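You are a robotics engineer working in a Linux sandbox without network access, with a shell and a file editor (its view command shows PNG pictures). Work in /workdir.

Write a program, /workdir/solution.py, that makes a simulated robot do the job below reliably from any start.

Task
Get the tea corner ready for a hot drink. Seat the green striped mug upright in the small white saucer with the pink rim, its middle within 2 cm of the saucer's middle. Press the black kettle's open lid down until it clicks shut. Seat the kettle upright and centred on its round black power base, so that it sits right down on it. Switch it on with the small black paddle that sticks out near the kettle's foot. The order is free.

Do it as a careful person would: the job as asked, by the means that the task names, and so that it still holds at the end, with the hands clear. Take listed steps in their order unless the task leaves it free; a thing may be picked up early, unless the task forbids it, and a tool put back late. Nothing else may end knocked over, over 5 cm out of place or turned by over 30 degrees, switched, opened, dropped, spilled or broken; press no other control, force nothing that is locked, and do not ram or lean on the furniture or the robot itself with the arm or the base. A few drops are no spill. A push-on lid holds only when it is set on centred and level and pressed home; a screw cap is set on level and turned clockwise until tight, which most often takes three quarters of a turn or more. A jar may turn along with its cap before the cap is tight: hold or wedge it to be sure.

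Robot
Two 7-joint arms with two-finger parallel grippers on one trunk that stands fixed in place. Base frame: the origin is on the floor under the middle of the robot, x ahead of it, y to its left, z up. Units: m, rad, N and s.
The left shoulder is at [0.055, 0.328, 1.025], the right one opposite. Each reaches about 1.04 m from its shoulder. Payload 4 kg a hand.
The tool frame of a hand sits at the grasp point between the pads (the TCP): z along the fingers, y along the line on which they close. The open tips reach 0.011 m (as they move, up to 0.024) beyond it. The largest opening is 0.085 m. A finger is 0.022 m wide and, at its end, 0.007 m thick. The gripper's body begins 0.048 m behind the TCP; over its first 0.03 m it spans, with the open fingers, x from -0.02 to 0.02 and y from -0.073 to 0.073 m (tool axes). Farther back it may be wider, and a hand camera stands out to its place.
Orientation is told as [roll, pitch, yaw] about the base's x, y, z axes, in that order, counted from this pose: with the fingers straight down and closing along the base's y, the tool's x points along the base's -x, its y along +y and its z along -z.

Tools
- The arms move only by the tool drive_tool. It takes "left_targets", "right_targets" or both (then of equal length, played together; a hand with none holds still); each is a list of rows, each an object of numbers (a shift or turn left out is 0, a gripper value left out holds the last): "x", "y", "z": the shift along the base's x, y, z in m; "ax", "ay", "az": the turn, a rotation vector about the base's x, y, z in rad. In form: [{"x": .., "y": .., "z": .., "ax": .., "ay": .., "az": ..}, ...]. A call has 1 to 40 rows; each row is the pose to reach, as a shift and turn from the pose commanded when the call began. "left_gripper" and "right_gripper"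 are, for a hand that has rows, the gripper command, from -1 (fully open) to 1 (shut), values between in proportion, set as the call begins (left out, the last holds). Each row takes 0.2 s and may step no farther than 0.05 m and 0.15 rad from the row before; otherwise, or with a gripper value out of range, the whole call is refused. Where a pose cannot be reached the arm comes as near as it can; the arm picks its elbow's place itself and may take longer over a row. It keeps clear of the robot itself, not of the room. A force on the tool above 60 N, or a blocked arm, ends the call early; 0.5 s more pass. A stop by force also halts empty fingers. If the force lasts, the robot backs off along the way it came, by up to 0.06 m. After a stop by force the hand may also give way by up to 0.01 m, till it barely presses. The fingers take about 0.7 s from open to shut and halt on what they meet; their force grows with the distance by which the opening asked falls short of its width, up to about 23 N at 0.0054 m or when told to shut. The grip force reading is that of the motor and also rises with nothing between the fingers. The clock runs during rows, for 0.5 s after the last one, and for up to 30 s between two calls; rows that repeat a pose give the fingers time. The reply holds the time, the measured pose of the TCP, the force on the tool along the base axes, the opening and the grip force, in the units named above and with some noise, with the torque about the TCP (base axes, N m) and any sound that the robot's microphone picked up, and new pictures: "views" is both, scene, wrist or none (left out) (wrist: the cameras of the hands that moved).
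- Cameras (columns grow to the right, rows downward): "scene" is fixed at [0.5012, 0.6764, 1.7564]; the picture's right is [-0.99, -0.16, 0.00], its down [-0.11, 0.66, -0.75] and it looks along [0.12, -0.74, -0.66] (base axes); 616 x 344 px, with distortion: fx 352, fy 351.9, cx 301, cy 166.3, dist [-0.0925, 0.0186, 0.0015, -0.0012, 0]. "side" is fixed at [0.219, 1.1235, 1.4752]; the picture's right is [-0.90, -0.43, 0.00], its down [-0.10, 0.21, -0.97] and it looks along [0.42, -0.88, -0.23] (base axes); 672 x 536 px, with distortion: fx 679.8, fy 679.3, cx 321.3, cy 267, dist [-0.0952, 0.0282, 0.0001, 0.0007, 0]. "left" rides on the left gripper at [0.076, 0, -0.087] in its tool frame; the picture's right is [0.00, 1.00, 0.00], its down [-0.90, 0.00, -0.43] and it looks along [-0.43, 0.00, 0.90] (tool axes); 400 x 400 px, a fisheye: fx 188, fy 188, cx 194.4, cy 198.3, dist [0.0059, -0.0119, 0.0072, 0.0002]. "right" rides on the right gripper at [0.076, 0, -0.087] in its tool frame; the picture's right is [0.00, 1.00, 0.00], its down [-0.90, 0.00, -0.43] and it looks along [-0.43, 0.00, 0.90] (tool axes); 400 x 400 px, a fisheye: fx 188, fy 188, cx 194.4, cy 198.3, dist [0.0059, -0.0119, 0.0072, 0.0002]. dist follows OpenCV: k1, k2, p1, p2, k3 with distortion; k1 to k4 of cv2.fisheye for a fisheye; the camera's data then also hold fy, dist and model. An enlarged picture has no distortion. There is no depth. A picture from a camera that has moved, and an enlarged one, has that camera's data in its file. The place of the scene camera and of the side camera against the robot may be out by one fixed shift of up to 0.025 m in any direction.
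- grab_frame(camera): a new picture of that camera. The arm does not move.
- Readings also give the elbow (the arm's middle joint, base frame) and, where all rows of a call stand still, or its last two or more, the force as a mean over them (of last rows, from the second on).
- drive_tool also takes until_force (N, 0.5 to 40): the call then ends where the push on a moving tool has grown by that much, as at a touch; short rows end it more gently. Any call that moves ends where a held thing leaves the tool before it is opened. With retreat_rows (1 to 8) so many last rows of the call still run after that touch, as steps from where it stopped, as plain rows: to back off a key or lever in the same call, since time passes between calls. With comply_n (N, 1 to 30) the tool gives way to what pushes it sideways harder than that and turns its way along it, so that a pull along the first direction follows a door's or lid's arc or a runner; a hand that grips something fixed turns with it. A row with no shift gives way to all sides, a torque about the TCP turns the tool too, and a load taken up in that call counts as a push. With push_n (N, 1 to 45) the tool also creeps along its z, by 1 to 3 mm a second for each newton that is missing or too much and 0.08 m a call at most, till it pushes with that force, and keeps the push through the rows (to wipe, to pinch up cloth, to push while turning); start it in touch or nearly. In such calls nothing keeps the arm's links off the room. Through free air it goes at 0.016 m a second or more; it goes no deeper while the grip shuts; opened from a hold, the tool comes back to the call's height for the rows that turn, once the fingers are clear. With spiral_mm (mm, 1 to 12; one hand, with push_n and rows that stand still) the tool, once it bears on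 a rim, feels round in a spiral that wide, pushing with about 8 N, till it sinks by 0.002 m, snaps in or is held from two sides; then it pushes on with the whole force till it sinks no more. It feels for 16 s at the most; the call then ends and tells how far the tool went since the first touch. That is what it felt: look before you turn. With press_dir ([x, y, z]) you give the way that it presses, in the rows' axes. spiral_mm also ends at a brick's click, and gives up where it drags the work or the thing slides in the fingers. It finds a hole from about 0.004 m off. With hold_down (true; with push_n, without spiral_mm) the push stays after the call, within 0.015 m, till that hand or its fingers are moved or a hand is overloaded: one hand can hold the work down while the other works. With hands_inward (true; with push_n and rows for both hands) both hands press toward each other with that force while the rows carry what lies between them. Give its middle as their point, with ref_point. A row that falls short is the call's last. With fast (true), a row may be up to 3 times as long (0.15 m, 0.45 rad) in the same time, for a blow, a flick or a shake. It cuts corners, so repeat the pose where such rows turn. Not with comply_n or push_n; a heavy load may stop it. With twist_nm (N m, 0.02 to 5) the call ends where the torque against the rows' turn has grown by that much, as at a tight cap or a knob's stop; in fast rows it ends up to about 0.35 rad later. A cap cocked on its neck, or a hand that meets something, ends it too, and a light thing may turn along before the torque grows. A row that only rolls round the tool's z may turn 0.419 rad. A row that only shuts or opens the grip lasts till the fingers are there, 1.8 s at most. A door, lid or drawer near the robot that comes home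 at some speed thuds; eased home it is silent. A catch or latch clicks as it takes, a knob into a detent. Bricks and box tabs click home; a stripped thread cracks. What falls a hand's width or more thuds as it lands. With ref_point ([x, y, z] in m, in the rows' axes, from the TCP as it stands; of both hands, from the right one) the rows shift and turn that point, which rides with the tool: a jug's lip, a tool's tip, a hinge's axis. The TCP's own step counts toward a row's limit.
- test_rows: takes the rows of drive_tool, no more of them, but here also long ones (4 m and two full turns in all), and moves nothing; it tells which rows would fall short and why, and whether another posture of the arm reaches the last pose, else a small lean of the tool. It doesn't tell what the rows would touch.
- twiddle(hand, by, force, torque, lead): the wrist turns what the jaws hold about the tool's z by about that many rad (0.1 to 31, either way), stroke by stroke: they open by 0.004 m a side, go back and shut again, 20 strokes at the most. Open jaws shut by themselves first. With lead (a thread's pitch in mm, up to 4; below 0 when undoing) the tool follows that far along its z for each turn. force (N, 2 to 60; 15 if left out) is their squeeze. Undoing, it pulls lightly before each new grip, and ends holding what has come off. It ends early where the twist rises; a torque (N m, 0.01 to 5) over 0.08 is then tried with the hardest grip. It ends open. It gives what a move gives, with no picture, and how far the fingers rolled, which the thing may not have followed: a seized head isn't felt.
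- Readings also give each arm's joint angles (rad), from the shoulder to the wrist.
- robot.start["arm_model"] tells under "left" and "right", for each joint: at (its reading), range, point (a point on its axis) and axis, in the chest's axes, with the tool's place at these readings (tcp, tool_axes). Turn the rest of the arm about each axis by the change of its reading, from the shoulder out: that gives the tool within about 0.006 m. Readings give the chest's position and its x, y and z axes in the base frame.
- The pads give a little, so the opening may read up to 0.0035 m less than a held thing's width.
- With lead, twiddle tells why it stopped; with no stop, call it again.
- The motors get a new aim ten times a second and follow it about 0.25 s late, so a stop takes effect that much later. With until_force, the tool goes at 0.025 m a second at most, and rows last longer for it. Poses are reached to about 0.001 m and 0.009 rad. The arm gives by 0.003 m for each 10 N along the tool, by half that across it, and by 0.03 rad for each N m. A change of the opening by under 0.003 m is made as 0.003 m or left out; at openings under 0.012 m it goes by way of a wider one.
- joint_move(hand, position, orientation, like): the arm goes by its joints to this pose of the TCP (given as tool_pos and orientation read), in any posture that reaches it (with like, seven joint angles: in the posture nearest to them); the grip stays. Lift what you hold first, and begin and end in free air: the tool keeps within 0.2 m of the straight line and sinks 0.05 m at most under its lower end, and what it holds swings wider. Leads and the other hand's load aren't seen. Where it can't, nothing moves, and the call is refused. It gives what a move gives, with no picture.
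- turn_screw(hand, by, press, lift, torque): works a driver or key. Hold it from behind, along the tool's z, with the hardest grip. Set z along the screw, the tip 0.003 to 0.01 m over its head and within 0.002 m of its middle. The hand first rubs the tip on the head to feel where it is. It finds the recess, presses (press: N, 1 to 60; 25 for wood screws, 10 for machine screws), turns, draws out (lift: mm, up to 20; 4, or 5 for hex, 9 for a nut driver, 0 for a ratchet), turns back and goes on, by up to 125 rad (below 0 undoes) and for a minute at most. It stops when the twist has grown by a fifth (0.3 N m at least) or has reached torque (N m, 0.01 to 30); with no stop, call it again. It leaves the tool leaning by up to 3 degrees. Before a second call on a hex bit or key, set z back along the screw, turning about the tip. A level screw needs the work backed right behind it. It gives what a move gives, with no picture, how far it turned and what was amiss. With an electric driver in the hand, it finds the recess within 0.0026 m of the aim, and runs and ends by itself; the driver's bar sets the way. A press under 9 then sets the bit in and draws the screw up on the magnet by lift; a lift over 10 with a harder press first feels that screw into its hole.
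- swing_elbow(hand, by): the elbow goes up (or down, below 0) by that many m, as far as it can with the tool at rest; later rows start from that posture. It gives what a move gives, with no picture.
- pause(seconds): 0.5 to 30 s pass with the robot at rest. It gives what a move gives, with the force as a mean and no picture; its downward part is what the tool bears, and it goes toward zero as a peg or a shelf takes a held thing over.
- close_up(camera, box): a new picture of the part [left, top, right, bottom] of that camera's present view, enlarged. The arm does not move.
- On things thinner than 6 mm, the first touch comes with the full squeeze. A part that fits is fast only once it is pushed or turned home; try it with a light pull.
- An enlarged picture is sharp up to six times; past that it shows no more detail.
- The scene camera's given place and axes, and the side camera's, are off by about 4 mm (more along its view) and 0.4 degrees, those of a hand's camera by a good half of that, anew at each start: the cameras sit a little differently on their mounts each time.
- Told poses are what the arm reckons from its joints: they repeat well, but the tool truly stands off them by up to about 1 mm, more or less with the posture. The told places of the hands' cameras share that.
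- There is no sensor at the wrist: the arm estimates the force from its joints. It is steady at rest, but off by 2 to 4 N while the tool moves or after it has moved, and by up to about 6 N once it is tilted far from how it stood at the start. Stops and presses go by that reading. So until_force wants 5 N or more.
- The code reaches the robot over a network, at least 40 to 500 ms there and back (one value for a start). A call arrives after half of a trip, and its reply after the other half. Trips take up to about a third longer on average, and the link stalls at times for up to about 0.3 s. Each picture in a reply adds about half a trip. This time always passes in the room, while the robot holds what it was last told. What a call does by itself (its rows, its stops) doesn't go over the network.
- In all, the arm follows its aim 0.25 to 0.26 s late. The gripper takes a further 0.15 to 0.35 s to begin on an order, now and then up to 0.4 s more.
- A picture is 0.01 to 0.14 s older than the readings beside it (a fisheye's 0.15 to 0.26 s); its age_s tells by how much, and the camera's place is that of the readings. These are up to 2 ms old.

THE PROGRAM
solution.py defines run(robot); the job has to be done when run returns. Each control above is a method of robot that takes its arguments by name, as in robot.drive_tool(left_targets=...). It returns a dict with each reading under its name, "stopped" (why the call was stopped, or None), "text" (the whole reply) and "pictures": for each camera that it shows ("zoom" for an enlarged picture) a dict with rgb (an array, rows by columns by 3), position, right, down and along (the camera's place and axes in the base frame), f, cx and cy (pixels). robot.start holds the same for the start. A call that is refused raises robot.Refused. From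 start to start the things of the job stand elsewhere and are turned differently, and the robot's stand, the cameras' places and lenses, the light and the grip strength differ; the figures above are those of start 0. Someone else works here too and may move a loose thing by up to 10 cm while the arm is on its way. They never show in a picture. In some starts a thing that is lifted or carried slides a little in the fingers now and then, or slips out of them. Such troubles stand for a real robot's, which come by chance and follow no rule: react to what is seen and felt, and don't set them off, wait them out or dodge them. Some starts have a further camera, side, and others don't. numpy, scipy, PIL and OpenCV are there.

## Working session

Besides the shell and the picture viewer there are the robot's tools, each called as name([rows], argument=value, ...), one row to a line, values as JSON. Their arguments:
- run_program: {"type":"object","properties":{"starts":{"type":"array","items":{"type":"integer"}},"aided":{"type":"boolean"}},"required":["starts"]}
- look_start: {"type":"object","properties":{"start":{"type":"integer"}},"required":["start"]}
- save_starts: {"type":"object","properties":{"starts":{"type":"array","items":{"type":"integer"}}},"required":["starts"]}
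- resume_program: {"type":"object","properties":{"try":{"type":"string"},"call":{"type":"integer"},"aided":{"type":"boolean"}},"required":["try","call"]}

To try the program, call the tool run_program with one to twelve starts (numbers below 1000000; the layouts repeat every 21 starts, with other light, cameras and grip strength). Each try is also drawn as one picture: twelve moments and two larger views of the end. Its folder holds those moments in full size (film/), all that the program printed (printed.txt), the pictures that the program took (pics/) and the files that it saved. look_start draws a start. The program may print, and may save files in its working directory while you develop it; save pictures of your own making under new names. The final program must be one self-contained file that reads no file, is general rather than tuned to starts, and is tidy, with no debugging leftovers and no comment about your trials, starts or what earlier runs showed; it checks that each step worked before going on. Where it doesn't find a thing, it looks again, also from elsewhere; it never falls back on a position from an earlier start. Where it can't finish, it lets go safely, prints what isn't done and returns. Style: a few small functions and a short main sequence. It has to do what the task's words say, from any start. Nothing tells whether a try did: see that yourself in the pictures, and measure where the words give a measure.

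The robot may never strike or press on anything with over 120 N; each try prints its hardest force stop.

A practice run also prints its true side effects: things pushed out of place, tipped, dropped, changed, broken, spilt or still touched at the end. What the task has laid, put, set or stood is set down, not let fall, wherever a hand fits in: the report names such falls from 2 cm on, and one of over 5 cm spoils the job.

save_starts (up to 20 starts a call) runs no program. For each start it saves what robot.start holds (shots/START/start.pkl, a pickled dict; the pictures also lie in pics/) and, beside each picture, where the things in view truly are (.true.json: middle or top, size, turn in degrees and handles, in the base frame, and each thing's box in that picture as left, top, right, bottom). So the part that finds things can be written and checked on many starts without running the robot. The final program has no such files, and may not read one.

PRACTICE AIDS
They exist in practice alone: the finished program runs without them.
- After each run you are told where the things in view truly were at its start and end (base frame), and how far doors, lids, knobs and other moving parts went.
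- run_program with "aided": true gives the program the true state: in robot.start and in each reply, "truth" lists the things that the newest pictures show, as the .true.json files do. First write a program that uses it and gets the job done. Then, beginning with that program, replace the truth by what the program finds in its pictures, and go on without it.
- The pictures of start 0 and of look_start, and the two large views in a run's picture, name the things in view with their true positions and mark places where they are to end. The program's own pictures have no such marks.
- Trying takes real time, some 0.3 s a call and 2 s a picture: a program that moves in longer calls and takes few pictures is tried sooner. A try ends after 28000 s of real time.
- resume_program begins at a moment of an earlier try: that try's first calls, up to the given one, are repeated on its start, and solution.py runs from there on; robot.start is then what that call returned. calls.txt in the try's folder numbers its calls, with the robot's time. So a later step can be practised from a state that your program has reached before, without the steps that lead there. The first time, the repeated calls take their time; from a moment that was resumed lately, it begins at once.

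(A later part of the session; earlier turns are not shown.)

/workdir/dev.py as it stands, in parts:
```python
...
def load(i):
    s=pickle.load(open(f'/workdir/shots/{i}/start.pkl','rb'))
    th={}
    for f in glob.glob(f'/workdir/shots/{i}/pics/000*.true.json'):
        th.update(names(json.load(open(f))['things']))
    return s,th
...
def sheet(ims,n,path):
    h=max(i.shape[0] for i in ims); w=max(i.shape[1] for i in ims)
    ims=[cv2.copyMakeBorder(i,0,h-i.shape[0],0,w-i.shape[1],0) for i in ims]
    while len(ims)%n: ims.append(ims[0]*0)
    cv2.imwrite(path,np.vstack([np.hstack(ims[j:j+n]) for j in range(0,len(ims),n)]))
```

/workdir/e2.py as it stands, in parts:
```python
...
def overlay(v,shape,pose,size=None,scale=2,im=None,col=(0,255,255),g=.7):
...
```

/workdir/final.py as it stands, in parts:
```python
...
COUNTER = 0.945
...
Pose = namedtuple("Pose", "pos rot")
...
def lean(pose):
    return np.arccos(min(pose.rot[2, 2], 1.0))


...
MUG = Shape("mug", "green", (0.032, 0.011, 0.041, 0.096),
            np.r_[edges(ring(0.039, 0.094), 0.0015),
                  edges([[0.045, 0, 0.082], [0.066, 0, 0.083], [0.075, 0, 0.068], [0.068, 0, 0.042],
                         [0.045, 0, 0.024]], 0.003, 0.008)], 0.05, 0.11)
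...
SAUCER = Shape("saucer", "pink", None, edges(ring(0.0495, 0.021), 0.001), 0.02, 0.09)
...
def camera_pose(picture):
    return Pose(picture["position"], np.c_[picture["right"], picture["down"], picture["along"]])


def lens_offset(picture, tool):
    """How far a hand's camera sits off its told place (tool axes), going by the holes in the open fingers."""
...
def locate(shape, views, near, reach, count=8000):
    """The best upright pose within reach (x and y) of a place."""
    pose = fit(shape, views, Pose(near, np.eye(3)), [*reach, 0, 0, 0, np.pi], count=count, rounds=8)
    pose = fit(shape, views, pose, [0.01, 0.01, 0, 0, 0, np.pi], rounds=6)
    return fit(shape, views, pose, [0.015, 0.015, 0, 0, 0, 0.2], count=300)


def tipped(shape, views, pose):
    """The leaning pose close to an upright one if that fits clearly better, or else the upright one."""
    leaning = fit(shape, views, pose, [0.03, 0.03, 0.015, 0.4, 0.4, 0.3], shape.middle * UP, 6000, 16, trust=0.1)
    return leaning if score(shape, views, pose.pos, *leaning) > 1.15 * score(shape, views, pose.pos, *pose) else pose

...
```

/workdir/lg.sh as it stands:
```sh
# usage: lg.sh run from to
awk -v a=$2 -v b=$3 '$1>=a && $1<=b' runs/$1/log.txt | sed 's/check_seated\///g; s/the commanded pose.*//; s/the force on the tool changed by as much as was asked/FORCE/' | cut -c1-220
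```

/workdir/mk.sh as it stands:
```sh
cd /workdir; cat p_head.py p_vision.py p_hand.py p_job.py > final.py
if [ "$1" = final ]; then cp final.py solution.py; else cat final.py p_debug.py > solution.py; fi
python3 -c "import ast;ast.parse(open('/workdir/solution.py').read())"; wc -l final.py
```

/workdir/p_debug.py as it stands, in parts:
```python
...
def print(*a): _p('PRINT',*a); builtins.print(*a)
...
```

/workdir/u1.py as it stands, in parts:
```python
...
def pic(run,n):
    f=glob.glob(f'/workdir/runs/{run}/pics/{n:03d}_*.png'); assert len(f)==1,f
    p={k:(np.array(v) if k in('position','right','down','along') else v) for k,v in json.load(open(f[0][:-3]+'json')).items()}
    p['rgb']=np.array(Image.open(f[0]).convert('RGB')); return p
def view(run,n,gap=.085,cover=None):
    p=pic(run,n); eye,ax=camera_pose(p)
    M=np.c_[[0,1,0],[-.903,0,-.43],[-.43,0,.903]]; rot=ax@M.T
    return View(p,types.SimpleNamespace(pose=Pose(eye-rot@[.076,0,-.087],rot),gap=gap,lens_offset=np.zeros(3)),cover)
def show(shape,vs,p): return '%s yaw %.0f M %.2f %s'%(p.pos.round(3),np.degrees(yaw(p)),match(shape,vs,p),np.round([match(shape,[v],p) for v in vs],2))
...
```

View /workdir/v/a.png

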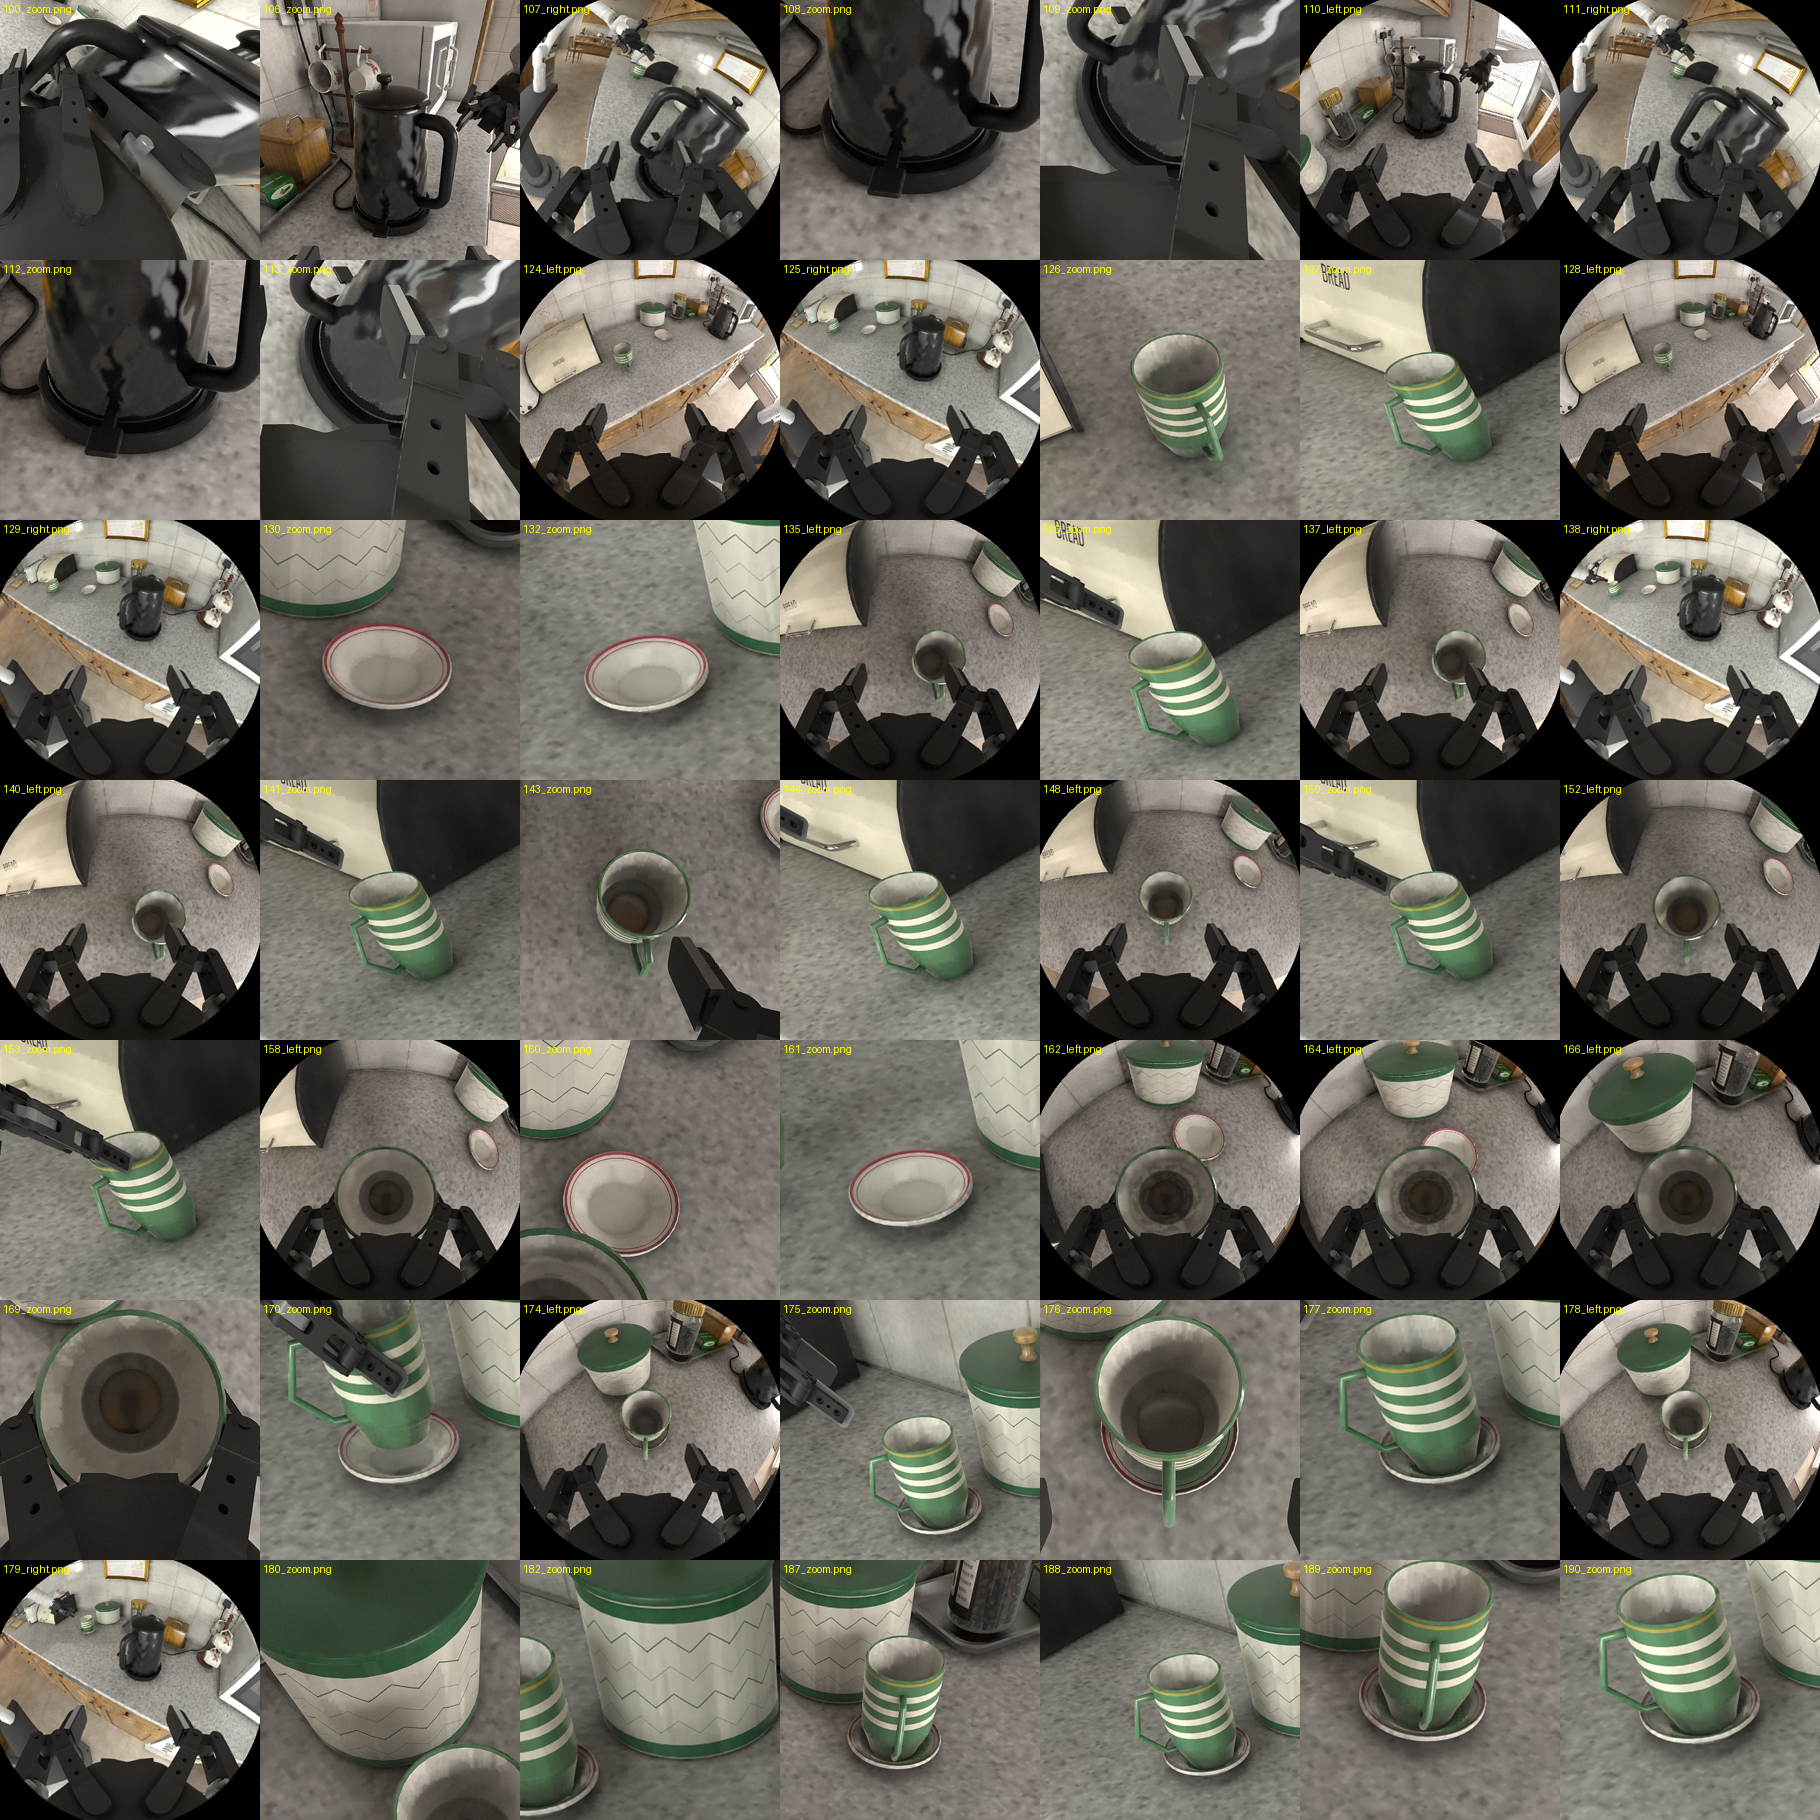

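```bash
cd /workdir && sed -n 128,175p runs/027_start130/calls.txt | tr '\n' ';'; echo; cat > u3.py <<'EOF'
from u1 import *
r='027_start130'
vs=[view(r,174),view(r,175)]
m=locate(MUG,vs,np.r_[.858,.086,COUNTER+.007],(.03,.03),count=2000); print('mug',show(MUG,vs,m)); m2=tipped(MUG,vs,m); print(show(MUG,vs,m2),np.degrees(lean(m2)))
cov=(MUG,m)
vs=[view(r,176,cover=cov),view(r,177,cover=cov)]
print('saucer',show(SAUCER,vs,locate(SAUCER,vs,np.r_[.858,.086,COUNTER],(.03,.03),count=2000)))
vs=[view(r,178,cover=cov),view(r,179,cover=cov)]
g=locate(SAUCER,vs,np.r_[.858,.086,COUNTER],(.12,.12)); print('wide',show(SAUCER,vs,g))
vs=[view(r,180,cover=cov),view(r,182,cover=cov)]
p=locate(SAUCER,vs,g.pos,(.03,.03),count=2000);print('near',show(SAUCER,vs,p))
sheet([overlay(v,SAUCER,p,None,1) for v in vs],2,'v/a.png')
vs=[view(r,187),view(r,188)]
m=locate(MUG,vs,np.r_[.858,.086,COUNTER+.007],(.03,.03),count=2000); print('mug',show(MUG,vs,m)); m2=tipped(MUG,vs,m); print(show(MUG,vs,m2),np.degrees(lean(m2)))
cov=(MUG,m)
vs=[view(r,189,cover=cov),view(r,190,cover=cov)]
print('saucer',show(SAUCER,vs,locate(SAUCER,vs,np.r_[.858,.086,COUNTER],(.03,.03),count=2000)))
vs=[view(r,130),view(r,132)]
print('saucer first',show(SAUCER,vs,locate(SAUCER,vs,np.r_[.858,.086,COUNTER],(.03,.03),count=2000)))
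vs=[view(r,160),view(r,161)]
print('saucer carry',show(SAUCER,vs,locate(SAUCER,vs,np.r_[.858,.086,COUNTER],(.03,.03),count=2000)))
EOF
python3 u3.py; python3 - <<'EOF'
import sys; sys.path.insert(0,'/workdir')
from u1 import *
s=np.array(Image.open('/workdir/runs/027_start130/pics/000_left.png').convert('RGB'))
for side in('left','right'):
    p=pic('027_start130',0) if 0 else None
    f=f'/workdir/runs/027_start130/pics/000_{side}'
    p={k:(np.array(v) if k in('position','right','down','along') else v) for k,v in json.load(open(f+'.json')).items()}; p['rgb']=np.array(Image.open(f+'.png').convert('RGB'))
    eye,ax=camera_pose(p); M=np.c_[[0,1,0],[-.903,0,-.43],[-.43,0,.903]]; rot=ax@M.T
    print(side,lens_offset(p,Pose(eye-rot@[.076,0,-.087],rot))*1000)
EOF
```

```text
128 215.1 s grab_frame;129 215.5 s close_up;130 219.4 s drive_tool;131 222.0 s drive_tool;132 223.8 s drive_tool;133 224.1 s grab_frame;134 228.1 s drive_tool;135 228.4 s close_up;136 228.8 s close_up;137 229.4 s grab_frame;138 231.4 s drive_tool;139 231.7 s grab_frame;140 234.7 s drive_tool;141 235.0 s grab_frame;142 237.1 s drive_tool;143 237.4 s close_up;144 237.9 s close_up;145 241.1 s drive_tool;146 243.6 s drive_tool;147 245.5 s drive_tool;148 245.8 s grab_frame;149 246.3 s close_up;150 247.8 s close_up;151 248.2 s close_up;152 248.8 s grab_frame;153 249.2 s grab_frame;154 249.9 s close_up;155 250.3 s close_up;156 252.6 s drive_tool;157 253.8 s drive_tool;158 258.2 s joint_move;159 259.2 s drive_tool;160 259.5 s close_up;161 260.0 s close_up;162 261.4 s close_up;163 261.8 s close_up;164 262.4 s grab_frame;165 262.8 s grab_frame;166 263.5 s close_up;167 263.9 s close_up;168 269.6 s joint_move;169 271.5 s drive_tool;170 271.8 s grab_frame;171 272.2 s close_up;172 274.7 s drive_tool;173 275.0 s close_up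;174 275.4 s close_up;175 278.6 s drive_tool;
mug [0.864 0.081 0.952] yaw 146 M 0.79 [0.86 0.41]
[0.864 0.081 0.952] yaw 146 M 0.79 [0.86 0.41] 8.537736462515939e-07
saucer [0.863 0.083 0.945] yaw -76 M 0.55 [0.6 0.1]
wide [0.863 0.082 0.945] yaw -0 M 0.48 [0.5  0.01]
near [0.908 0.106 0.945] yaw -94 M 0.02 [ 0.03 -0.  ]
mug [0.869 0.097 0.952] yaw 166 M 0.43 [0.2  0.75]
[0.859 0.083 0.96 ] yaw 167 M 0.63 [0.53 0.75] 1.2104518016203212
saucer [0.863 0.09  0.945] yaw -51 M 0.41 [0.22 0.57]
saucer first [0.868 0.08  0.945] yaw 123 M 0.61 [0.98 0.14]
saucer carry [0.863 0.083 0.945] yaw -92 M 0.82 [0.88 0.24]
left [-1.2  0.4 -5.2]
right [-1.6 -0.4 -0.8]
```

```bash
cd /workdir && sh mk.sh
```

```text
797 final.py
```

run_program(starts=[128,130], aided=true)

```text
start 128: the program ran to its end; ended at 267 s after 162 calls; force stops 0; side effects: none; picture: runs/028_start128/film.png
truly, at the start (base frame, m): green mug middle [0.641, 0.311, 0.993], turned 180.0 degrees; rose saucer middle [0.853, 0.232, 0.955], turned -128.0 degrees; kettle lid middle [0.747, -0.023, 1.209], turned to 81.9 degrees (shut 0.0, open 82.0); kettle middle [0.769, -0.021, 1.047], turned -175.0 degrees; kettle base top [0.814, -0.31, 0.962], turned -11.0 degrees; kettle switch middle [0.736, 0.07, 0.967], turned to -0.0 degrees (shut 0.0, open 14.0)
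truly, at the end (base frame, m): green mug middle [0.838, 0.243, 1.0], turned 145.0 degrees; rose saucer middle [0.853, 0.232, 0.955], turned -129.0 degrees; kettle lid middle [0.812, -0.31, 1.17], turned to -0.0 degrees (shut 0.0, open 82.0); kettle middle [0.788, -0.301, 1.063], turned 162.0 degrees; kettle switch middle [0.794, -0.206, 0.974], turned to 14.0 degrees (shut 0.0, open 14.0)
truly, parts that move: kettle lid turns from 0 (shut) to 82 (open) degrees: 81.9 at the start, -0 to 81.9 on the way, -0 at the end; kettle switch turns from 0 (shut) to 14 (open) degrees: -0 at the start, -0 to 14 on the way, 14 at the end; pull-out table slides from 0 (shut) to 340 (open) mm: 0 at the start, 0 to 0 on the way, 0 at the end; tea box lid turns from 0 (shut) to 92 (open) degrees: -0 at the start, -0 to -0 on the way, -0 at the end; egg cup drawer slides from 0 (shut) to 350 (open) mm: 0 at the start, 0 to 0 on the way, 0 at the end; odds drawer slides from 0 (shut) to 350 (open) mm: 0 at the start, 0 to 0 on the way, 0 at the end; bread bin lid turns from 0 (shut) to 78 (open) degrees: -0 at the start, -0 to -0 on the way, -0 at the end; strip lamp switch turns from 0 (shut) to 18 (open) degrees: 0 at the start, 0 to 0 on the way, 0 at the end
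The tea corner is ready.

start 130: the program ran to its end; ended at 379 s after 225 calls; force stops 0; side effects: none; picture: runs/028_start130/film.png
truly, at the start (base frame, m): green mug middle [0.752, 0.363, 0.993], turned 180.0 degrees; rose saucer middle [0.858, 0.086, 0.955], turned -102.0 degrees; kettle lid middle [0.645, -0.109, 1.209], turned to 81.9 degrees (shut 0.0, open 82.0); kettle middle [0.667, -0.103, 1.047], turned -166.0 degrees; kettle base top [0.746, -0.345, 0.962], turned -94.0 degrees; kettle switch middle [0.62, -0.019, 0.967], turned to -0.0 degrees (shut 0.0, open 14.0); kettle base middle [0.746, -0.345, 0.956], turned -24.0 degrees
truly, at the end (base frame, m): green mug middle [0.846, 0.096, 1.0], turned 147.0 degrees; rose saucer middle [0.86, 0.085, 0.955], turned -102.0 degrees; kettle lid middle [0.746, -0.342, 1.17], turned to -0.0 degrees (shut 0.0, open 82.0); kettle middle [0.722, -0.333, 1.063], turned 161.0 degrees; kettle switch middle [0.73, -0.238, 0.974], turned to 14.0 degrees (shut 0.0, open 14.0)
truly, parts that move: kettle lid turns from 0 (shut) to 82 (open) degrees: 81.9 at the start, -0 to 81.9 on the way, -0 at the end; kettle switch turns from 0 (shut) to 14 (open) degrees: -0 at the start, -0 to 14 on the way, 14 at the end; pull-out table slides from 0 (shut) to 340 (open) mm: 0 at the start, 0 to 0 on the way, 0 at the end; egg cup drawer slides from 0 (shut) to 350 (open) mm: 0 at the start, 0 to 0 on the way, 0 at the end; odds drawer slides from 0 (shut) to 350 (open) mm: 0 at the start, 0 to 0 on the way, 0 at the end; tea box lid turns from 0 (shut) to 92 (open) degrees: -0 at the start, -0 to -0 on the way, -0 at the end; bread bin lid turns from 0 (shut) to 78 (open) degrees: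 -0 at the start, -0 to -0 on the way, -0 at the end; cutlery drawer slides from 0 (shut) to 350 (open) mm: 0 at the start, 0 to 0 on the way, 0 at the end
Seat the mug in the saucer: the mug does not stand in the middle of the saucer.
Seat the mug in the saucer: the left hand was held up (out of reach).
The tea corner is ready.
```

```bash
cd /workdir && head -1 runs/028_start130/log.txt; sh lg.sh 028_start130 170 350 | grep -v "l d travel\|r d \|r j " | sed 's/ q \[[^]]*\]//' | cut -c1-170
```

```text
0 OFFSETS [array([-2.4,  0.4, -6. ]), array([-0.8,  1.2, -0.4])]
182 STEP seat_mug
182   V find wide #99 mug [0.779 0.361 0.945] yaw 179 lean 0.0 M0.41 0.43 0.36 ERR [ 6. -2.  0.] [ 0.  0. -1.] tilt 0
182   V find wide #99 mug [ 0.54  -0.027  0.945] yaw -122 lean 0.0 M0.17 0.16 0.18 ERR [-232. -390.    0.] [ 0.  0. 58.] tilt 0
182   V find wide #99 mug [ 0.54  -0.027  0.945] yaw -122 lean 0.0 M0.17 0.16 0.18 ERR [-232. -390.    0.] [ 0.  0. 58.] tilt 0
182   V find wide #99 mug [ 0.543 -0.389  0.945] yaw 108 lean 0.0 M0.15 0.05 0.18 ERR [-230. -752.    0.] [  0.   0. -72.] tilt 0
182   V find near #101 mug [0.777 0.361 0.945] yaw 179 lean 0.0 M0.63 0.72z 0.38z ERR [ 5. -2.  0.] [ 0.  0. -1.] tilt 0
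182   V find wide #103 saucer [0.474 0.497 0.945] yaw -158 lean 0.0 M0.16 0.16 0.15 ERR [-384.  411.    0.]
182   V find wide #103 saucer [0.87  0.081 0.945] yaw 171 lean 0.0 M0.31 0.47 0.12 ERR [12. -5.  0.]
182   V find wide #103 saucer [ 0.463 -0.027  0.945] yaw 114 lean 0.0 M0.14 0.10 0.18 ERR [-395. -113.    0.]
182   V find wide #103 saucer [ 0.928 -0.42   0.945] yaw -111 lean 0.0 M0.15 0.10 0.16 ERR [  70. -506.    0.]
182   V find near #105 saucer [0.863 0.082 0.945] yaw 147 lean 0.0 M0.71 0.98z 0.38z ERR [ 5. -4.  0.]
197 #106 l j travel [0.651 0.358 1.245] F [-0.  0.  2.] gap 0.0850 
199   V approach near #109 mug [0.773 0.363 0.945] yaw -180 lean 0.0 M0.81 0.85 0.37z ERR [0. 0. 0.] [0. 0. 0.] tilt 0
202 #110 l d approach [0.734 0.362 1.059] F [-2.  0.  2.] gap 0.0850 
202   V approach near #112 mug [0.773 0.363 0.945] yaw 180 lean 0.0 M0.73 0.75 0.40z ERR [0. 0. 0.] [ 0.  0. -0.] tilt 0
207 #113 l d seat_mug [0.772 0.363 1.014] F [-1. -1.  4.] gap 0.0850 
210 #114 l d grasp [0.772 0.363 1.015] F [-1. -1.  5.] gap 0.0757 
212 #115 l d carry [0.773 0.363 1.048] F [-1. -2. -1.] gap 0.0757 
212   V held #116 mug [0.772 0.363 0.983] yaw 180 lean 0.0 M0.73 0.73 ERR [-2.  0.  4.] [ 0.  0. -0.] tilt 0 BASE 
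216 #117 l d carry [0.82  0.215 1.046] F [0. 0. 0.] gap 0.0757 
216   V spot near #119 saucer [0.862 0.083 0.945] yaw -96 lean 0.0 M0.81 0.87z 0.40z ERR [ 4. -3.  0.]
216   V held #120 mug [0.819 0.215 0.981] yaw 145 lean 0.0 M0.77 0.77 ERR [-2.  1.  5.] [ 0.  0. -0.] tilt 0 BASE 
220 #121 l d carry [0.835 0.168 1.047] F [-0.  0. -1.] gap 0.0757 
220   V held #122 mug [0.834 0.168 0.98 ] yaw 145 lean 0.0 M0.79 0.79 ERR [-2.  1.  4.] [ 0.  0. -0.] tilt 0 BASE 
223 #123 l d carry [0.862 0.083 1.047] F [ 0.  2. -1.] gap 0.0757 
223   V held #124 mug [0.862 0.083 0.982] yaw 145 lean 0.0 M0.79 0.79 ERR [-2.  2.  6.] [ 0.  0. -0.] tilt 0 BASE 
225 #125 l d carry [0.862 0.083 1.046] F [ 0.  1. -1.] gap 0.0757 
225   V spot near #127 saucer [0.863 0.089 0.945] yaw -19 lean 0.0 M0.85 0.00z 0.85z ERR [5. 3. 0.]
229 #128 l d seat_mug [0.862 0.083 1.025] F [-0.  1.  1.] gap 0.0757 ["stopped in row 10 (left hand): FORCE; 
231 #129 l d let_go [0.862 0.082 1.025] F [-0.  0.  1.] gap 0.0850 
233 #130 l d let_go [0.804 0.124 1.108] F [1. 1. 1.] gap 0.0850 
233   V find near #132 mug [0.86  0.084 0.952] yaw 144 lean 0.0 M0.71 0.77 0.35z ERR [-0. -0.  0.] [ 0.  0. -0.] tilt 1
233   V LEANS #132 mug [0.847 0.093 0.963] yaw 145 lean 8.1 M0.72 0.78 0.25z ERR [-13.   9.  11.] [5. 7. 1.] tilt 1
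233   V check_seated near #134 saucer [0.858 0.085 0.945] yaw 171 lean 0.0 M0.29 0.16z 0.47z ERR [-1. -0.  0.]
233   V check_seated wide #136 saucer [0.998 0.076 0.945] yaw -35 lean 0.0 M0.16 0.18 0.04 ERR [139.  -9.   0.]
233   V check_seated near #138 saucer [1.018 0.078 0.945] yaw 108 lean 0.0 M0.09 0.10z -0.02z ERR [159.  -7.   0.]
233   SEATED mug off 17.4 lean 8.1 TRUE off 1.9 z 7.0 lean 0.0
233 PRINT Seat the mug in the saucer: the mug does not stand in the middle of the saucer.
241 #139 l d clear_hands [0.752 0.16  1.186] F [0. 1. 1.] gap 0.0850 
246 #141 l j travel [0.42  0.45  1.265] F [ 0. -0.  2.] gap 0.0850 
247 STEP seat_mug
247   V find near #144 mug [0.868 0.077 0.952] yaw 141 lean 0.0 M0.49 0.66z 0.29z ERR [ 8. -7.  0.] [ 0.  0. -3.] tilt 1
247   V LEANS #144 mug [0.861 0.082 0.958] yaw 144 lean 1.2 M0.64 0.64z 0.63z ERR [-0. -2.  6.] [-1. -1. -0.] tilt 1
247   V spot near #146 saucer [0.863 0.082 0.945] yaw 137 lean 0.0 M0.43 0.63z 0.19z ERR [ 4. -3.  0.]
247   V spot wide #148 saucer [0.97  0.005 0.945] yaw 32 lean 0.0 M0.18 0.00 0.18 ERR [111. -80.   0.]
247   V spot near #150 saucer [0.988 0.007 0.945] yaw 37 lean 0.0 M0.13 0.01z 0.16z ERR [129. -78.   0.]
247 REFUSED joint_move  it found no way there; nothing moved
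260 PRINT Seat the mug in the saucer: the left hand was held up (out of reach).
267 #154 l j travel [0.42  0.45  1.265] F [0. 1. 3.] gap 0.0850 
268 STEP seat_mug
268   V find near #157 mug [0.868 0.077 0.952] yaw 141 lean 0.0 M0.49 0.66z 0.30z ERR [ 8. -7.  0.] [ 0.  0. -3.] tilt 1
268   V find wide #159 mug [0.86  0.086 0.952] yaw 164 lean 0.0 M0.36 0.34 0.38 ERR [-1.  2.  0.] [ 0.  0. 20.] tilt 1
268   V find near #161 mug [0.868 0.094 0.952] yaw 152 lean 0.0 M0.44 0.25z 0.67z ERR [ 7. 10.  0.] [0. 0. 8.] tilt 1
268   V LEANS #161 mug [0.859 0.083 0.958] yaw 156 lean 0.5 M0.67 0.64z 0.70z ERR [-2. -1.  6.] [-0.  0. 12.] tilt 1
268   V spot near #163 saucer [0.863 0.081 0.945] yaw -132 lean 0.0 M0.42 0.64z 0.14z ERR [ 4. -4.  0.]
268   V spot wide #165 saucer [0.967 0.024 0.945] yaw -55 lean 0.0 M0.15 0.05 0.17 ERR [108. -61.   0.]
268   V spot near #167 saucer [0.99  0.011 0.945] yaw -10 lean 0.0 M0.08 0.04z 0.08z ERR [131. -74.   0.]
283 #168 l j travel [0.746 0.125 1.245] F [-0.  1. -0.] gap 0.0850 
284   V approach near #171 mug [0.861 0.084 0.952] yaw 145 lean 0.0 M0.73 0.79 0.35z ERR [0. 0. 0.] [0. 0. 1.] tilt 1
284   V LEANS #171 mug [0.847 0.099 0.962] yaw 147 lean 13.5 M0.63 0.67 0.22z ERR [-13.  15.  10.] [11.  8.  2.] tilt 1
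289 #172 l d approach [0.829 0.1   1.083] F [ 1. -1.  2.] gap 0.0850 ['left hand out of reach, approached as far as the arm can: row 4 (row 4: joint 4 at its end (1 is at
289   V approach near #174 mug [0.859 0.086 0.952] yaw 144 lean 0.0 M0.69 0.75 0.27z ERR [-1.  2.  0.] [ 0.  0. -0.] tilt 1
295 #175 l d seat_mug [0.859 0.087 1.021] F [-1.  1.  4.] gap 0.0850 
298 #176 l d grasp [0.859 0.086 1.022] F [-2.  2.  4.] gap 0.0753 
301 #177 l d carry [0.86  0.086 1.049] F [ 1.  1. -3.] gap 0.0749 
301   V held #178 mug [0.86  0.086 0.982] yaw 144 lean 0.0 M0.78 0.78 ERR [-1.  1.  5.] [ 0.  0. -0.] tilt 0 BASE 
303 #179 l d carry [0.859 0.087 1.049] F [ 0.  2. -2.] gap 0.0749 
303   V spot near #181 saucer [0.864 0.088 0.945] yaw -101 lean 0.0 M0.86 0.00z 0.86z ERR [5. 3. 0.]
303   V held #182 mug [0.86  0.087 0.982] yaw 145 lean 0.0 M0.79 0.79 ERR [-1.  2.  6.] [0. 0. 0.] tilt 0 BASE 
306 #183 l d carry [0.859 0.087 1.048] F [ 0.  2. -2.] gap 0.0749 
306   V held #184 mug [0.86  0.087 0.981] yaw 145 lean 0.0 M0.78 0.78 ERR [-1.  2.  5.] [0. 0. 0.] tilt 0 BASE 
309 #185 l d carry [0.863 0.087 1.046] F [-0.  1. -1.] gap 0.0749 
309   V held #186 mug [0.864 0.087 0.98 ] yaw 145 lean 0.0 M0.79 0.79 ERR [-1.  2.  5.] [0. 0. 0.] tilt 0 BASE 
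311 #187 l d carry [0.864 0.088 1.048] F [ 0.  1. -0.] gap 0.0749 
311   V spot near #189 saucer [0.864 0.088 0.945] yaw 82 lean 0.0 M0.86 0.00z 0.86z ERR [5. 3. 0.]
315 #190 l d seat_mug [0.863 0.088 1.026] F [-1.  0.  2.] gap 0.0749 ["stopped in row 11 (left hand): FORCE; 
317 #191 l d let_go [0.864 0.088 1.026] F [-0.  1.  1.] gap 0.0850 
320 #192 l d let_go [0.806 0.129 1.11 ] F [1. 1. 1.] gap 0.0850 
320   V find near #194 mug [0.867 0.083 0.952] yaw 147 lean 0.0 M0.62 0.67 0.31z ERR [ 3. -1.  0.] [0. 0. 0.] tilt 2
320   V LEANS #194 mug [0.858 0.083 0.957] yaw 146 lean 2.5 M0.79 0.84 0.48z ERR [-5. -2.  5.] [-2.  2. -1.] tilt 2
320   V check_seated near #196 saucer [0.86  0.085 0.945] yaw -73 lean 0.0 M0.56 0.60z 0.29z ERR [-0.  0.  0.]
320   V check_seated wide #198 saucer [0.999 0.079 0.945] yaw 98 lean 0.0 M0.17 0.19 0.05 ERR [139.  -6.   0.]
320   V check_seated near #200 saucer [1.016 0.077 0.945] yaw -45 lean 0.0 M0.10 0.12z -0.02z ERR [156.  -8.   0.]
320   SEATED mug off 7.5 lean 2.5 TRUE off 3.2 z 7.0 lean 0.0
327 #201 l d clear_hands [0.752 0.166 1.185] F [1. 1. 2.] gap 0.0850 
332 #203 l j travel [0.42  0.449 1.265] F [1. 0. 1.] gap 0.0850 
333 STEP switch_on
345   V approach near #208 kettle [ 0.75  -0.346  0.961] yaw 160 lean 0.0 M0.73 0.53z 0.76 ERR [ 1. -3.  0.] [ 0.  0. -1.]
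350   V approach near #211 kettle [ 0.751 -0.344  0.961] yaw 161 lean 0.0 M0.51 0.48z 0.51 ERR [ 1. -2.  0.] [0. 0. 0.]
350   V approach wide #213 kettle [ 0.751 -0.344  0.961] yaw 161 lean 0.0 M0.51 0.48 0.52 ERR [ 1. -2.  0.] [ 0.  0. -0.]
350   V approach near #215 kettle [ 0.751 -0.344  0.961] yaw 161 lean 0.0 M0.51 0.46z 0.52 ERR [ 1. -2.  0.] [ 0.  0. -0.]
```

```bash
cd /workdir && head -1 runs/028_start128/log.txt; sh lg.sh 028_start128 70 150 | sed 's/ BASE.*//' | cut -c1-170
```

```text
0 OFFSETS [array([-1.6, -2.8,  5.2]), array([-1.2,  0. ,  3.2])]
70 #33 r d press [ 0.799 -0.017  1.209] F [ 2. -0.  6.] gap 0.0000 q [ 0.4  0.7 -0.   0.6  0.1  1.1 -0. ] 
71 #34 r d press [ 0.799 -0.017  1.208] F [ 4.  2. 11.] gap 0.0000 q [ 0.4  0.7 -0.   0.6  0.1  1.  -0. ] 
72 #35 r d press [ 0.8   -0.017  1.206] F [ 5.  1. 15.] gap 0.0000 q [ 0.4  0.7 -0.   0.6  0.1  1.  -0. ] ['heard: click']
75 #36 r d press [ 0.799 -0.017  1.226] F [ 2. -1.  0.] gap 0.0000 q [ 0.4  0.8 -0.   0.4  0.1  1.2 -0. ] 
76 #37 r d shut_lid [ 0.76  -0.033  1.297] F [ 3. -0.  0.] gap 0.0000 q [ 0.4  0.8 -0.   0.2  0.1  1.4 -0. ] 
82 #38 r j travel [ 0.419 -0.45   1.266] F [2. 0. 1.] gap 0.0000 q [-0.9 -0.1  0.1  1.7 -1.   1.6  1.6] 
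83 #39 r d travel [ 0.421 -0.45   1.265] F [-0. -1.  3.] gap 0.0852 q [-0.9 -0.1  0.1  1.7 -1.   1.6  1.6] 
83 STEP seat_kettle
83   V find near #41 kettle [ 0.797 -0.018  0.945] yaw -177 lean 0.0 M0.54 0.47z 0.60z ERR [-1.  1.  0.] [ 0.  0. -2.]
83   V find wide #43 kettle [ 0.798 -0.015  0.945] yaw -176 lean 0.0 M0.55 0.47 0.62 ERR [-0.  3.  0.] [ 0.  0. -1.]
83   V find near #45 kettle [ 0.792 -0.018  0.945] yaw -174 lean 0.0 M0.44 0.18z 0.68z ERR [-6.  0.  0.] [0. 0. 1.]
83   V find wide #47 power base [0.883 0.438 0.945] yaw 125 lean 0.0 M0.18 0.21 0.09 ERR [ 69. 748.   0.]
83   V find wide #47 power base [0.754 0.314 0.945] yaw -163 lean 0.0 M0.14 0.17 0.04 ERR [-60. 624.   0.]
83   V find wide #47 power base [ 0.809 -0.307  0.945] yaw -6 lean 0.0 M0.72 0.50 0.79 ERR [-5.  3.  0.]
83   V find wide #47 power base [ 0.809 -0.307  0.945] yaw 144 lean 0.0 M0.72 0.50 0.79 ERR [-5.  3.  0.]
83   V find near #49 power base [ 0.805 -0.31   0.945] yaw -73 lean 0.0 M0.75 0.44z 0.86z ERR [-9.  0.  0.]
83   V CORD cord [ 0.84  -0.308  0.95 ] yaw -61 lean 2.3 M0.29 0.73 0.11
103 #52 r j travel [ 0.629 -0.141  1.246] F [ 0. -0.  3.] gap 0.0852 q [-0.5  0.8 -0.8  0.9  2.3 -1.5 -1. ] 
104 #53 r d travel [ 0.688 -0.121  1.09 ] F [-2. -1.  3.] gap 0.0621 q [-0.4  1.1 -0.7  0.9  2.4 -1.4 -0.8] 
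104   V approach near #55 kettle [ 0.796 -0.02   0.945] yaw -176 lean 0.0 M0.75 0.49z 0.80 ERR [-2. -2.  0.] [ 0.  0. -1.]
108 #56 r d approach [ 0.685 -0.087  1.082] F [ 0. -2.  2.] gap 0.0621 q [-0.3  1.1 -0.7  0.9  2.4 -1.4 -0.8] 
108   V approach near #58 kettle [ 0.796 -0.021  0.945] yaw -176 lean 0.0 M0.70 0.42z 0.75 ERR [-2. -2.  0.] [ 0.  0. -1.]
112 #59 r d seat_kettle [ 0.682 -0.029  1.07 ] F [ 1. -2.  5.] gap 0.0621 q [-0.3  1.1 -0.7  0.9  2.4 -1.3 -0.8] 
114 #60 r d grasp [ 0.681 -0.03   1.07 ] F [-2. -1.  2.] gap 0.0396 q [-0.3  1.1 -0.7  0.9  2.4 -1.3 -0.8] 
116 #61 r d carry [ 0.681 -0.03   1.11 ] F [ -0.  -1. -12.] gap 0.0393 q [-0.2  1.1 -0.7  0.9  2.4 -1.3 -0.8] 
116   V held #63 kettle [ 0.802 -0.016  0.987] yaw -175 lean 3.8 M0.30 0.55z 0.22 ERR [1. 2. 1.] [ 0. -1. -0.]
120 #64 r d carry [ 0.685 -0.115  1.114] F [ -0.  -1. -12.] gap 0.0393 q [-0.4  1.  -0.7  1.1  2.3 -1.2 -0.8] 
120   V held #66 kettle [ 0.806 -0.12   0.989] yaw 175 lean 3.4 M0.30 0.55z 0.23 ERR [3. 3. 1.] [ 1. -2. -0.]
124 #67 r d carry [ 0.696 -0.274  1.119] F [  0.   1. -11.] gap 0.0396 q [-0.7  0.9 -0.7  1.2  2.3 -1.2 -0.8] 
128 #68 l j travel [ 0.674 -0.012  1.246] F [1. 1. 1.] gap 0.0852 q [ 0.1  0.5 -0.1  1.2 -1.2  1.   1.6] 
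130 #69 l d travel [ 0.703 -0.028  1.165] F [1. 2. 1.] gap 0.0852 q [ 0.1  0.6 -0.1  1.3 -1.3  1.   1.8] 
130   V held #71 kettle [ 0.804 -0.308  0.983] yaw 160 lean 0.6 M0.41 0.63z 0.25 ERR [4. 3. 0.] [ 1. -1. -2.]
130   V spot near #73 power base [ 0.815 -0.31   0.945] yaw 17 lean 0.0 M0.63 0.63z 0.00z ERR [1. 0. 0.]
133 #74 r d carry [ 0.707 -0.276  1.109] F [ -2.   1. -10.] gap 0.0396 q [-0.7  0.9 -0.7  1.2  2.3 -1.2 -0.8] 
133   V held #76 kettle [ 0.816 -0.31   0.974] yaw 160 lean 0.2 M0.39 0.59z 0.25 ERR [3. 3. 1.] [ 1. -1. -1.]
133   V spot near #78 power base [ 0.814 -0.307  0.945] yaw -59 lean 0.0 M0.75 0.75z 0.00z ERR [0. 3. 0.]
136 #79 r d carry [ 0.706 -0.274  1.109] F [  1.  -1. -11.] gap 0.0396 q [-0.7  0.9 -0.7  1.2  2.3 -1.2 -0.8] 
139 #80 r d seat_kettle [ 0.706 -0.274  1.095] F [ 1. -2. -5.] gap 0.0393 q [-0.7  0.9 -0.7  1.2  2.3 -1.2 -0.7] ["stopped in row 12 (right hand): FORCE; 
142 #81 r d let_go [ 0.705 -0.275  1.095] F [-2. -1.  5.] gap 0.0636 q [-0.7  0.9 -0.7  1.2  2.3 -1.2 -0.7] 
144 #82 r d let_go [ 0.67  -0.375  1.118] F [-1. -1.  2.] gap 0.0636 q [-0.8  0.9 -0.7  1.1  2.3 -1.4 -0.8] 
144   V find near #84 kettle [ 0.815 -0.307  0.961] yaw 162 lean 0.0 M0.81 0.68z 0.88 ERR [-1.  3.  0.] [ 0.  0. -0.]
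144   V check_seated near #86 power base [ 0.811 -0.309  0.945] yaw 115 lean 0.0 M0.45 0.54z 0.34z ERR [-3.  1.  0.]
144   V check_seated wide #88 power base [ 0.809 -0.296  0.945] yaw -152 lean 0.0 M0.34 0.39 0.30 ERR [-5. 14.  0.]
144   V check_seated near #90 power base [ 0.811 -0.309  0.945] yaw -75 lean 0.0 M0.44 0.54z 0.33z ERR [-3.  1.  0.]
144   SEATED kettle off 0.6 lean 0.0 TRUE off 1.6 z 16.0 lean 0.0
150 #91 l d travel [ 0.676 -0.012  1.245] F [1. 2. 1.] gap 0.0852 q [ 0.1  0.5 -0.1  1.2 -1.2  1.   1.6] 
```

```bash
cd /workdir && python3 - <<'EOF'
from u1 import *
r='027_start128'; r2='028_start128'
import os
print(sorted(os.listdir(f'runs/{r2}/pics'))[80:120:2])
ims=[cv2.resize(pic(r,n)['rgb'][...,::-1],(560,560)) for n in(73,74,77,78,83,84)]
sheet([ims[i] for i in(0,2,4,1,3,5)],3,'v/a.png')
for n in(65,68,74,78,84,93,103): print(n,pic(r,n)['position'],pic(r,n)['along'])
EOF
grep -h -B1 LEANS runs/01[789]*/log.txt runs/02*/log.txt | grep -v "^--" | sed 's/check_seated//; s/ \[[0-9 .-]*\] yaw [-0-9]*//' | cut -c1-130
```

```text
['074_zoom.json', '075_right.json', '078_zoom.json', '079_right.json', '084_zoom.json', '085_right.json', '086_zoom.json', '087_zoom.json', '089_zoom.json', '090_right.json', '091_zoom.json', '092_zoom.json', '099_zoom.json', '100_right.json', '101_zoom.json', '102_zoom.json', '103_left.json', '104_right.json', '105_zoom.json', '106_zoom.json']
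65 [ 0.6498 -0.1941  1.1718] [ 0.1862  0.8167 -0.5461]
68 [ 0.6487 -0.1604  1.1628] [ 0.1797  0.8205 -0.5427]
74 [ 0.6442 -0.1021  1.1926] [ 0.1766  0.8225 -0.5407]
78 [ 0.6395 -0.1817  1.1939] [ 0.2817  0.7929 -0.5402]
84 [ 0.6403 -0.3292  1.2033] [ 0.4439  0.6966 -0.5636]
93 [ 0.6542 -0.3377  1.2307] [ 0.3677  0.7198 -0.5887]
103 [ 0.6807 -0.3382  1.2708] [ 0.343   0.7275 -0.5943]
136   V /check_seated/find near #73 kettle lean 0.0 M0.68 0.61z 0.72 ERR [-5. -4. -4.] [-2.  3. -5.]
136   V LEANS #73 kettle lean 3.5 M0.82 0.76z 0.84 ERR [-2.  4. -1.] [ 1.  1. -0.]
161   V find near #88 kettle lean 0.0 M0.55 0.82z 0.48z ERR [-6. -2. -4.] [-2.  3.  1.]
161   V LEANS #88 kettle lean 4.0 M0.60 0.79z 0.54z ERR [3. 3. 1.] [ 0. -0.  0.]
161   V find near #92 kettle lean 0.0 M0.57 0.79z 0.51z ERR [-4. -1. -4.] [-2.  3.  1.]
161   V LEANS #92 kettle lean 4.1 M0.61 0.77z 0.56z ERR [ 1.  6. -0.] [1. 0. 1.]
185   V approach near #98 kettle lean 0.0 M0.68 0.22z 0.73 ERR [ 0.  7. -4.] [-2.  3. -3.]
185   V LEANS #98 kettle lean 3.8 M0.87 0.78z 0.88 ERR [-0.  2.  2.] [-0. -0.  0.]
188   V approach near #101 kettle lean 0.0 M0.66 0.21z 0.71 ERR [ 2.  5. -4.] [-2.  3. -2.]
188   V LEANS #101 kettle lean 4.1 M0.76 0.77z 0.76 ERR [0. 3. 2.] [ 0. -0.  1.]
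195   V approach near #103 mug lean 0.0 M0.14 0.15 0.04z ERR [ 76. -42.   0.] [0. 0. 3.] tilt 0
195   V LEANS #103 mug lean 12.3 M0.32 0.35 0.04z ERR [ 81. -41.   1.] [-10.  -8.   9.] tilt 0
256   V approach near #138 kettle lean 0.0 M0.50 0.49 0.52z ERR [1. 1. 0.] [0. 0. 0.]
256   V LEANS #138 kettle lean 0.4 M0.57 0.54 0.64z ERR [ 1.  0. -4.] [-0. -0.  0.]
136   V /check_seated/find near #96 kettle lean 0.0 M0.48 0.51z 0.47 ERR [ 4.  8. -4.] [ 3. -3.  8.]
136   V LEANS #96 kettle lean 5.0 M0.74 0.85z 0.67 ERR [-1.  1.  1.] [ 0.  2. -1.]
247   V approach near #176 kettle lean 0.0 M0.46 0.39z 0.47 ERR [ 4.  8. -4.] [ 3. -3.  3.]
247   V LEANS #176 kettle lean 5.1 M0.51 0.69z 0.48 ERR [-2.  2.  1.] [-0.  1. -1.]
247   V approach near #180 kettle lean 0.0 M0.46 0.39z 0.47 ERR [ 4.  8. -4.] [ 3. -3.  3.]
247   V LEANS #180 kettle lean 3.8 M0.47 0.50z 0.47 ERR [ 5. -1. -2.] [-1. -2. -1.]
228   V approach near #150 kettle lean 0.0 M0.49 0.54z 0.48 ERR [ 3. -2.  0.] [ 0.  0. -1.]
228   V LEANS #150 kettle lean 4.1 M0.53 0.41z 0.54 ERR [ 9. -6. -3.] [-2. -3. -2.]
162   V /check_seated/find near #78 kettle lean 0.0 M0.46 0.50z 0.44 ERR [ 5.  6. -4.] [ 3. -3. -0.]
162   V LEANS #78 kettle lean 4.4 M0.70 0.82z 0.61 ERR [-0.  1.  1.] [ 0.  1. -1.]
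192   V find near #93 kettle lean 0.0 M0.43 0.37z 0.46z ERR [ 9. 11. -4.] [ 3. -3.  1.]
192   V LEANS #93 kettle lean 4.8 M0.60 0.73z 0.52z ERR [-3.  1.  0.] [-0.  1. -0.]
192   V find near #97 kettle lean 0.0 M0.44 0.38z 0.47z ERR [ 9. 11. -4.] [ 3. -3.  1.]
192   V LEANS #97 kettle lean 4.7 M0.59 0.71z 0.52z ERR [-4.  2.  0.] [ 0.  1. -0.]
192   V find near #99 kettle lean 0.0 M0.31 0.28z 0.32z ERR [ 33. -46.  -4.] [  -2.   -5. -123.]
192   V LEANS #99 kettle lean 4.8 M0.33 0.38z 0.31z ERR [ 25. -46.  -4.] [  -6.   -2. -116.]
221   V approach near #105 kettle lean 0.0 M0.55 0.40z 0.58 ERR [ 7.  7. -4.] [ 3. -3.  4.]
221   V LEANS #105 kettle lean 3.3 M0.66 0.68z 0.66 ERR [1. 2. 2.] [ 0. -1. -1.]
226   V approach near #108 kettle lean 0.0 M0.45 0.38z 0.47 ERR [10.  5. -4.] [ 3. -3.  1.]
226   V LEANS #108 kettle lean 3.2 M0.61 0.60z 0.61 ERR [ 7. -0.  3.] [-1. -3. -1.]
273   V /check_seated/find near #134 kettle lean 0.0 M0.47 0.52z 0.44 ERR [ 4.  7. -5.] [ 3. -3. -0.]
273   V LEANS #134 kettle lean 4.4 M0.72 0.80z 0.66 ERR [-1.  1.  0.] [ 0.  1. -1.]
388   V approach near #196 kettle lean 0.0 M0.66 0.43z 0.69 ERR [ 4.  8. -5.] [ 3. -3.  3.]
388   V LEANS #196 kettle lean 5.6 M0.74 0.71z 0.75 ERR [-1. -2. -2.] [-1.  1. -2.]
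232   V approach near #130 mug lean 0.0 M0.27 0.27 0.23z ERR [-29. -57.   0.] [  -0.   -0. -113.] tilt 0
232   V LEANS #130 mug lean 6.5 M0.30 0.30 0.33z ERR [-17. -51.  -7.] [   8.    1. -111.] tilt 0
233   V /check_seated/find near #132 mug lean 0.0 M0.71 0.77 0.35z ERR [-0. -0.  0.] [ 0.  0. -0.] tilt 1
233   V LEANS #132 mug lean 8.1 M0.72 0.78 0.25z ERR [-13.   9.  11.] [5. 7. 1.] tilt 1
247   V find near #144 mug lean 0.0 M0.49 0.66z 0.29z ERR [ 8. -7.  0.] [ 0.  0. -3.] tilt 1
247   V LEANS #144 mug lean 1.2 M0.64 0.64z 0.63z ERR [-0. -2.  6.] [-1. -1. -0.] tilt 1
268   V find near #161 mug lean 0.0 M0.44 0.25z 0.67z ERR [ 7. 10.  0.] [0. 0. 8.] tilt 1
268   V LEANS #161 mug lean 0.5 M0.67 0.64z 0.70z ERR [-2. -1.  6.] [-0.  0. 12.] tilt 1
284   V approach near #171 mug lean 0.0 M0.73 0.79 0.35z ERR [0. 0. 0.] [0. 0. 1.] tilt 1
284   V LEANS #171 mug lean 13.5 M0.63 0.67 0.22z ERR [-13.  15.  10.] [11.  8.  2.] tilt 1
320   V /check_seated/find near #194 mug lean 0.0 M0.62 0.67 0.31z ERR [ 3. -1.  0.] [0. 0. 0.] tilt 2
320   V LEANS #194 mug lean 2.5 M0.79 0.84 0.48z ERR [-5. -2.  5.] [-2.  2. -1.] tilt 2
```

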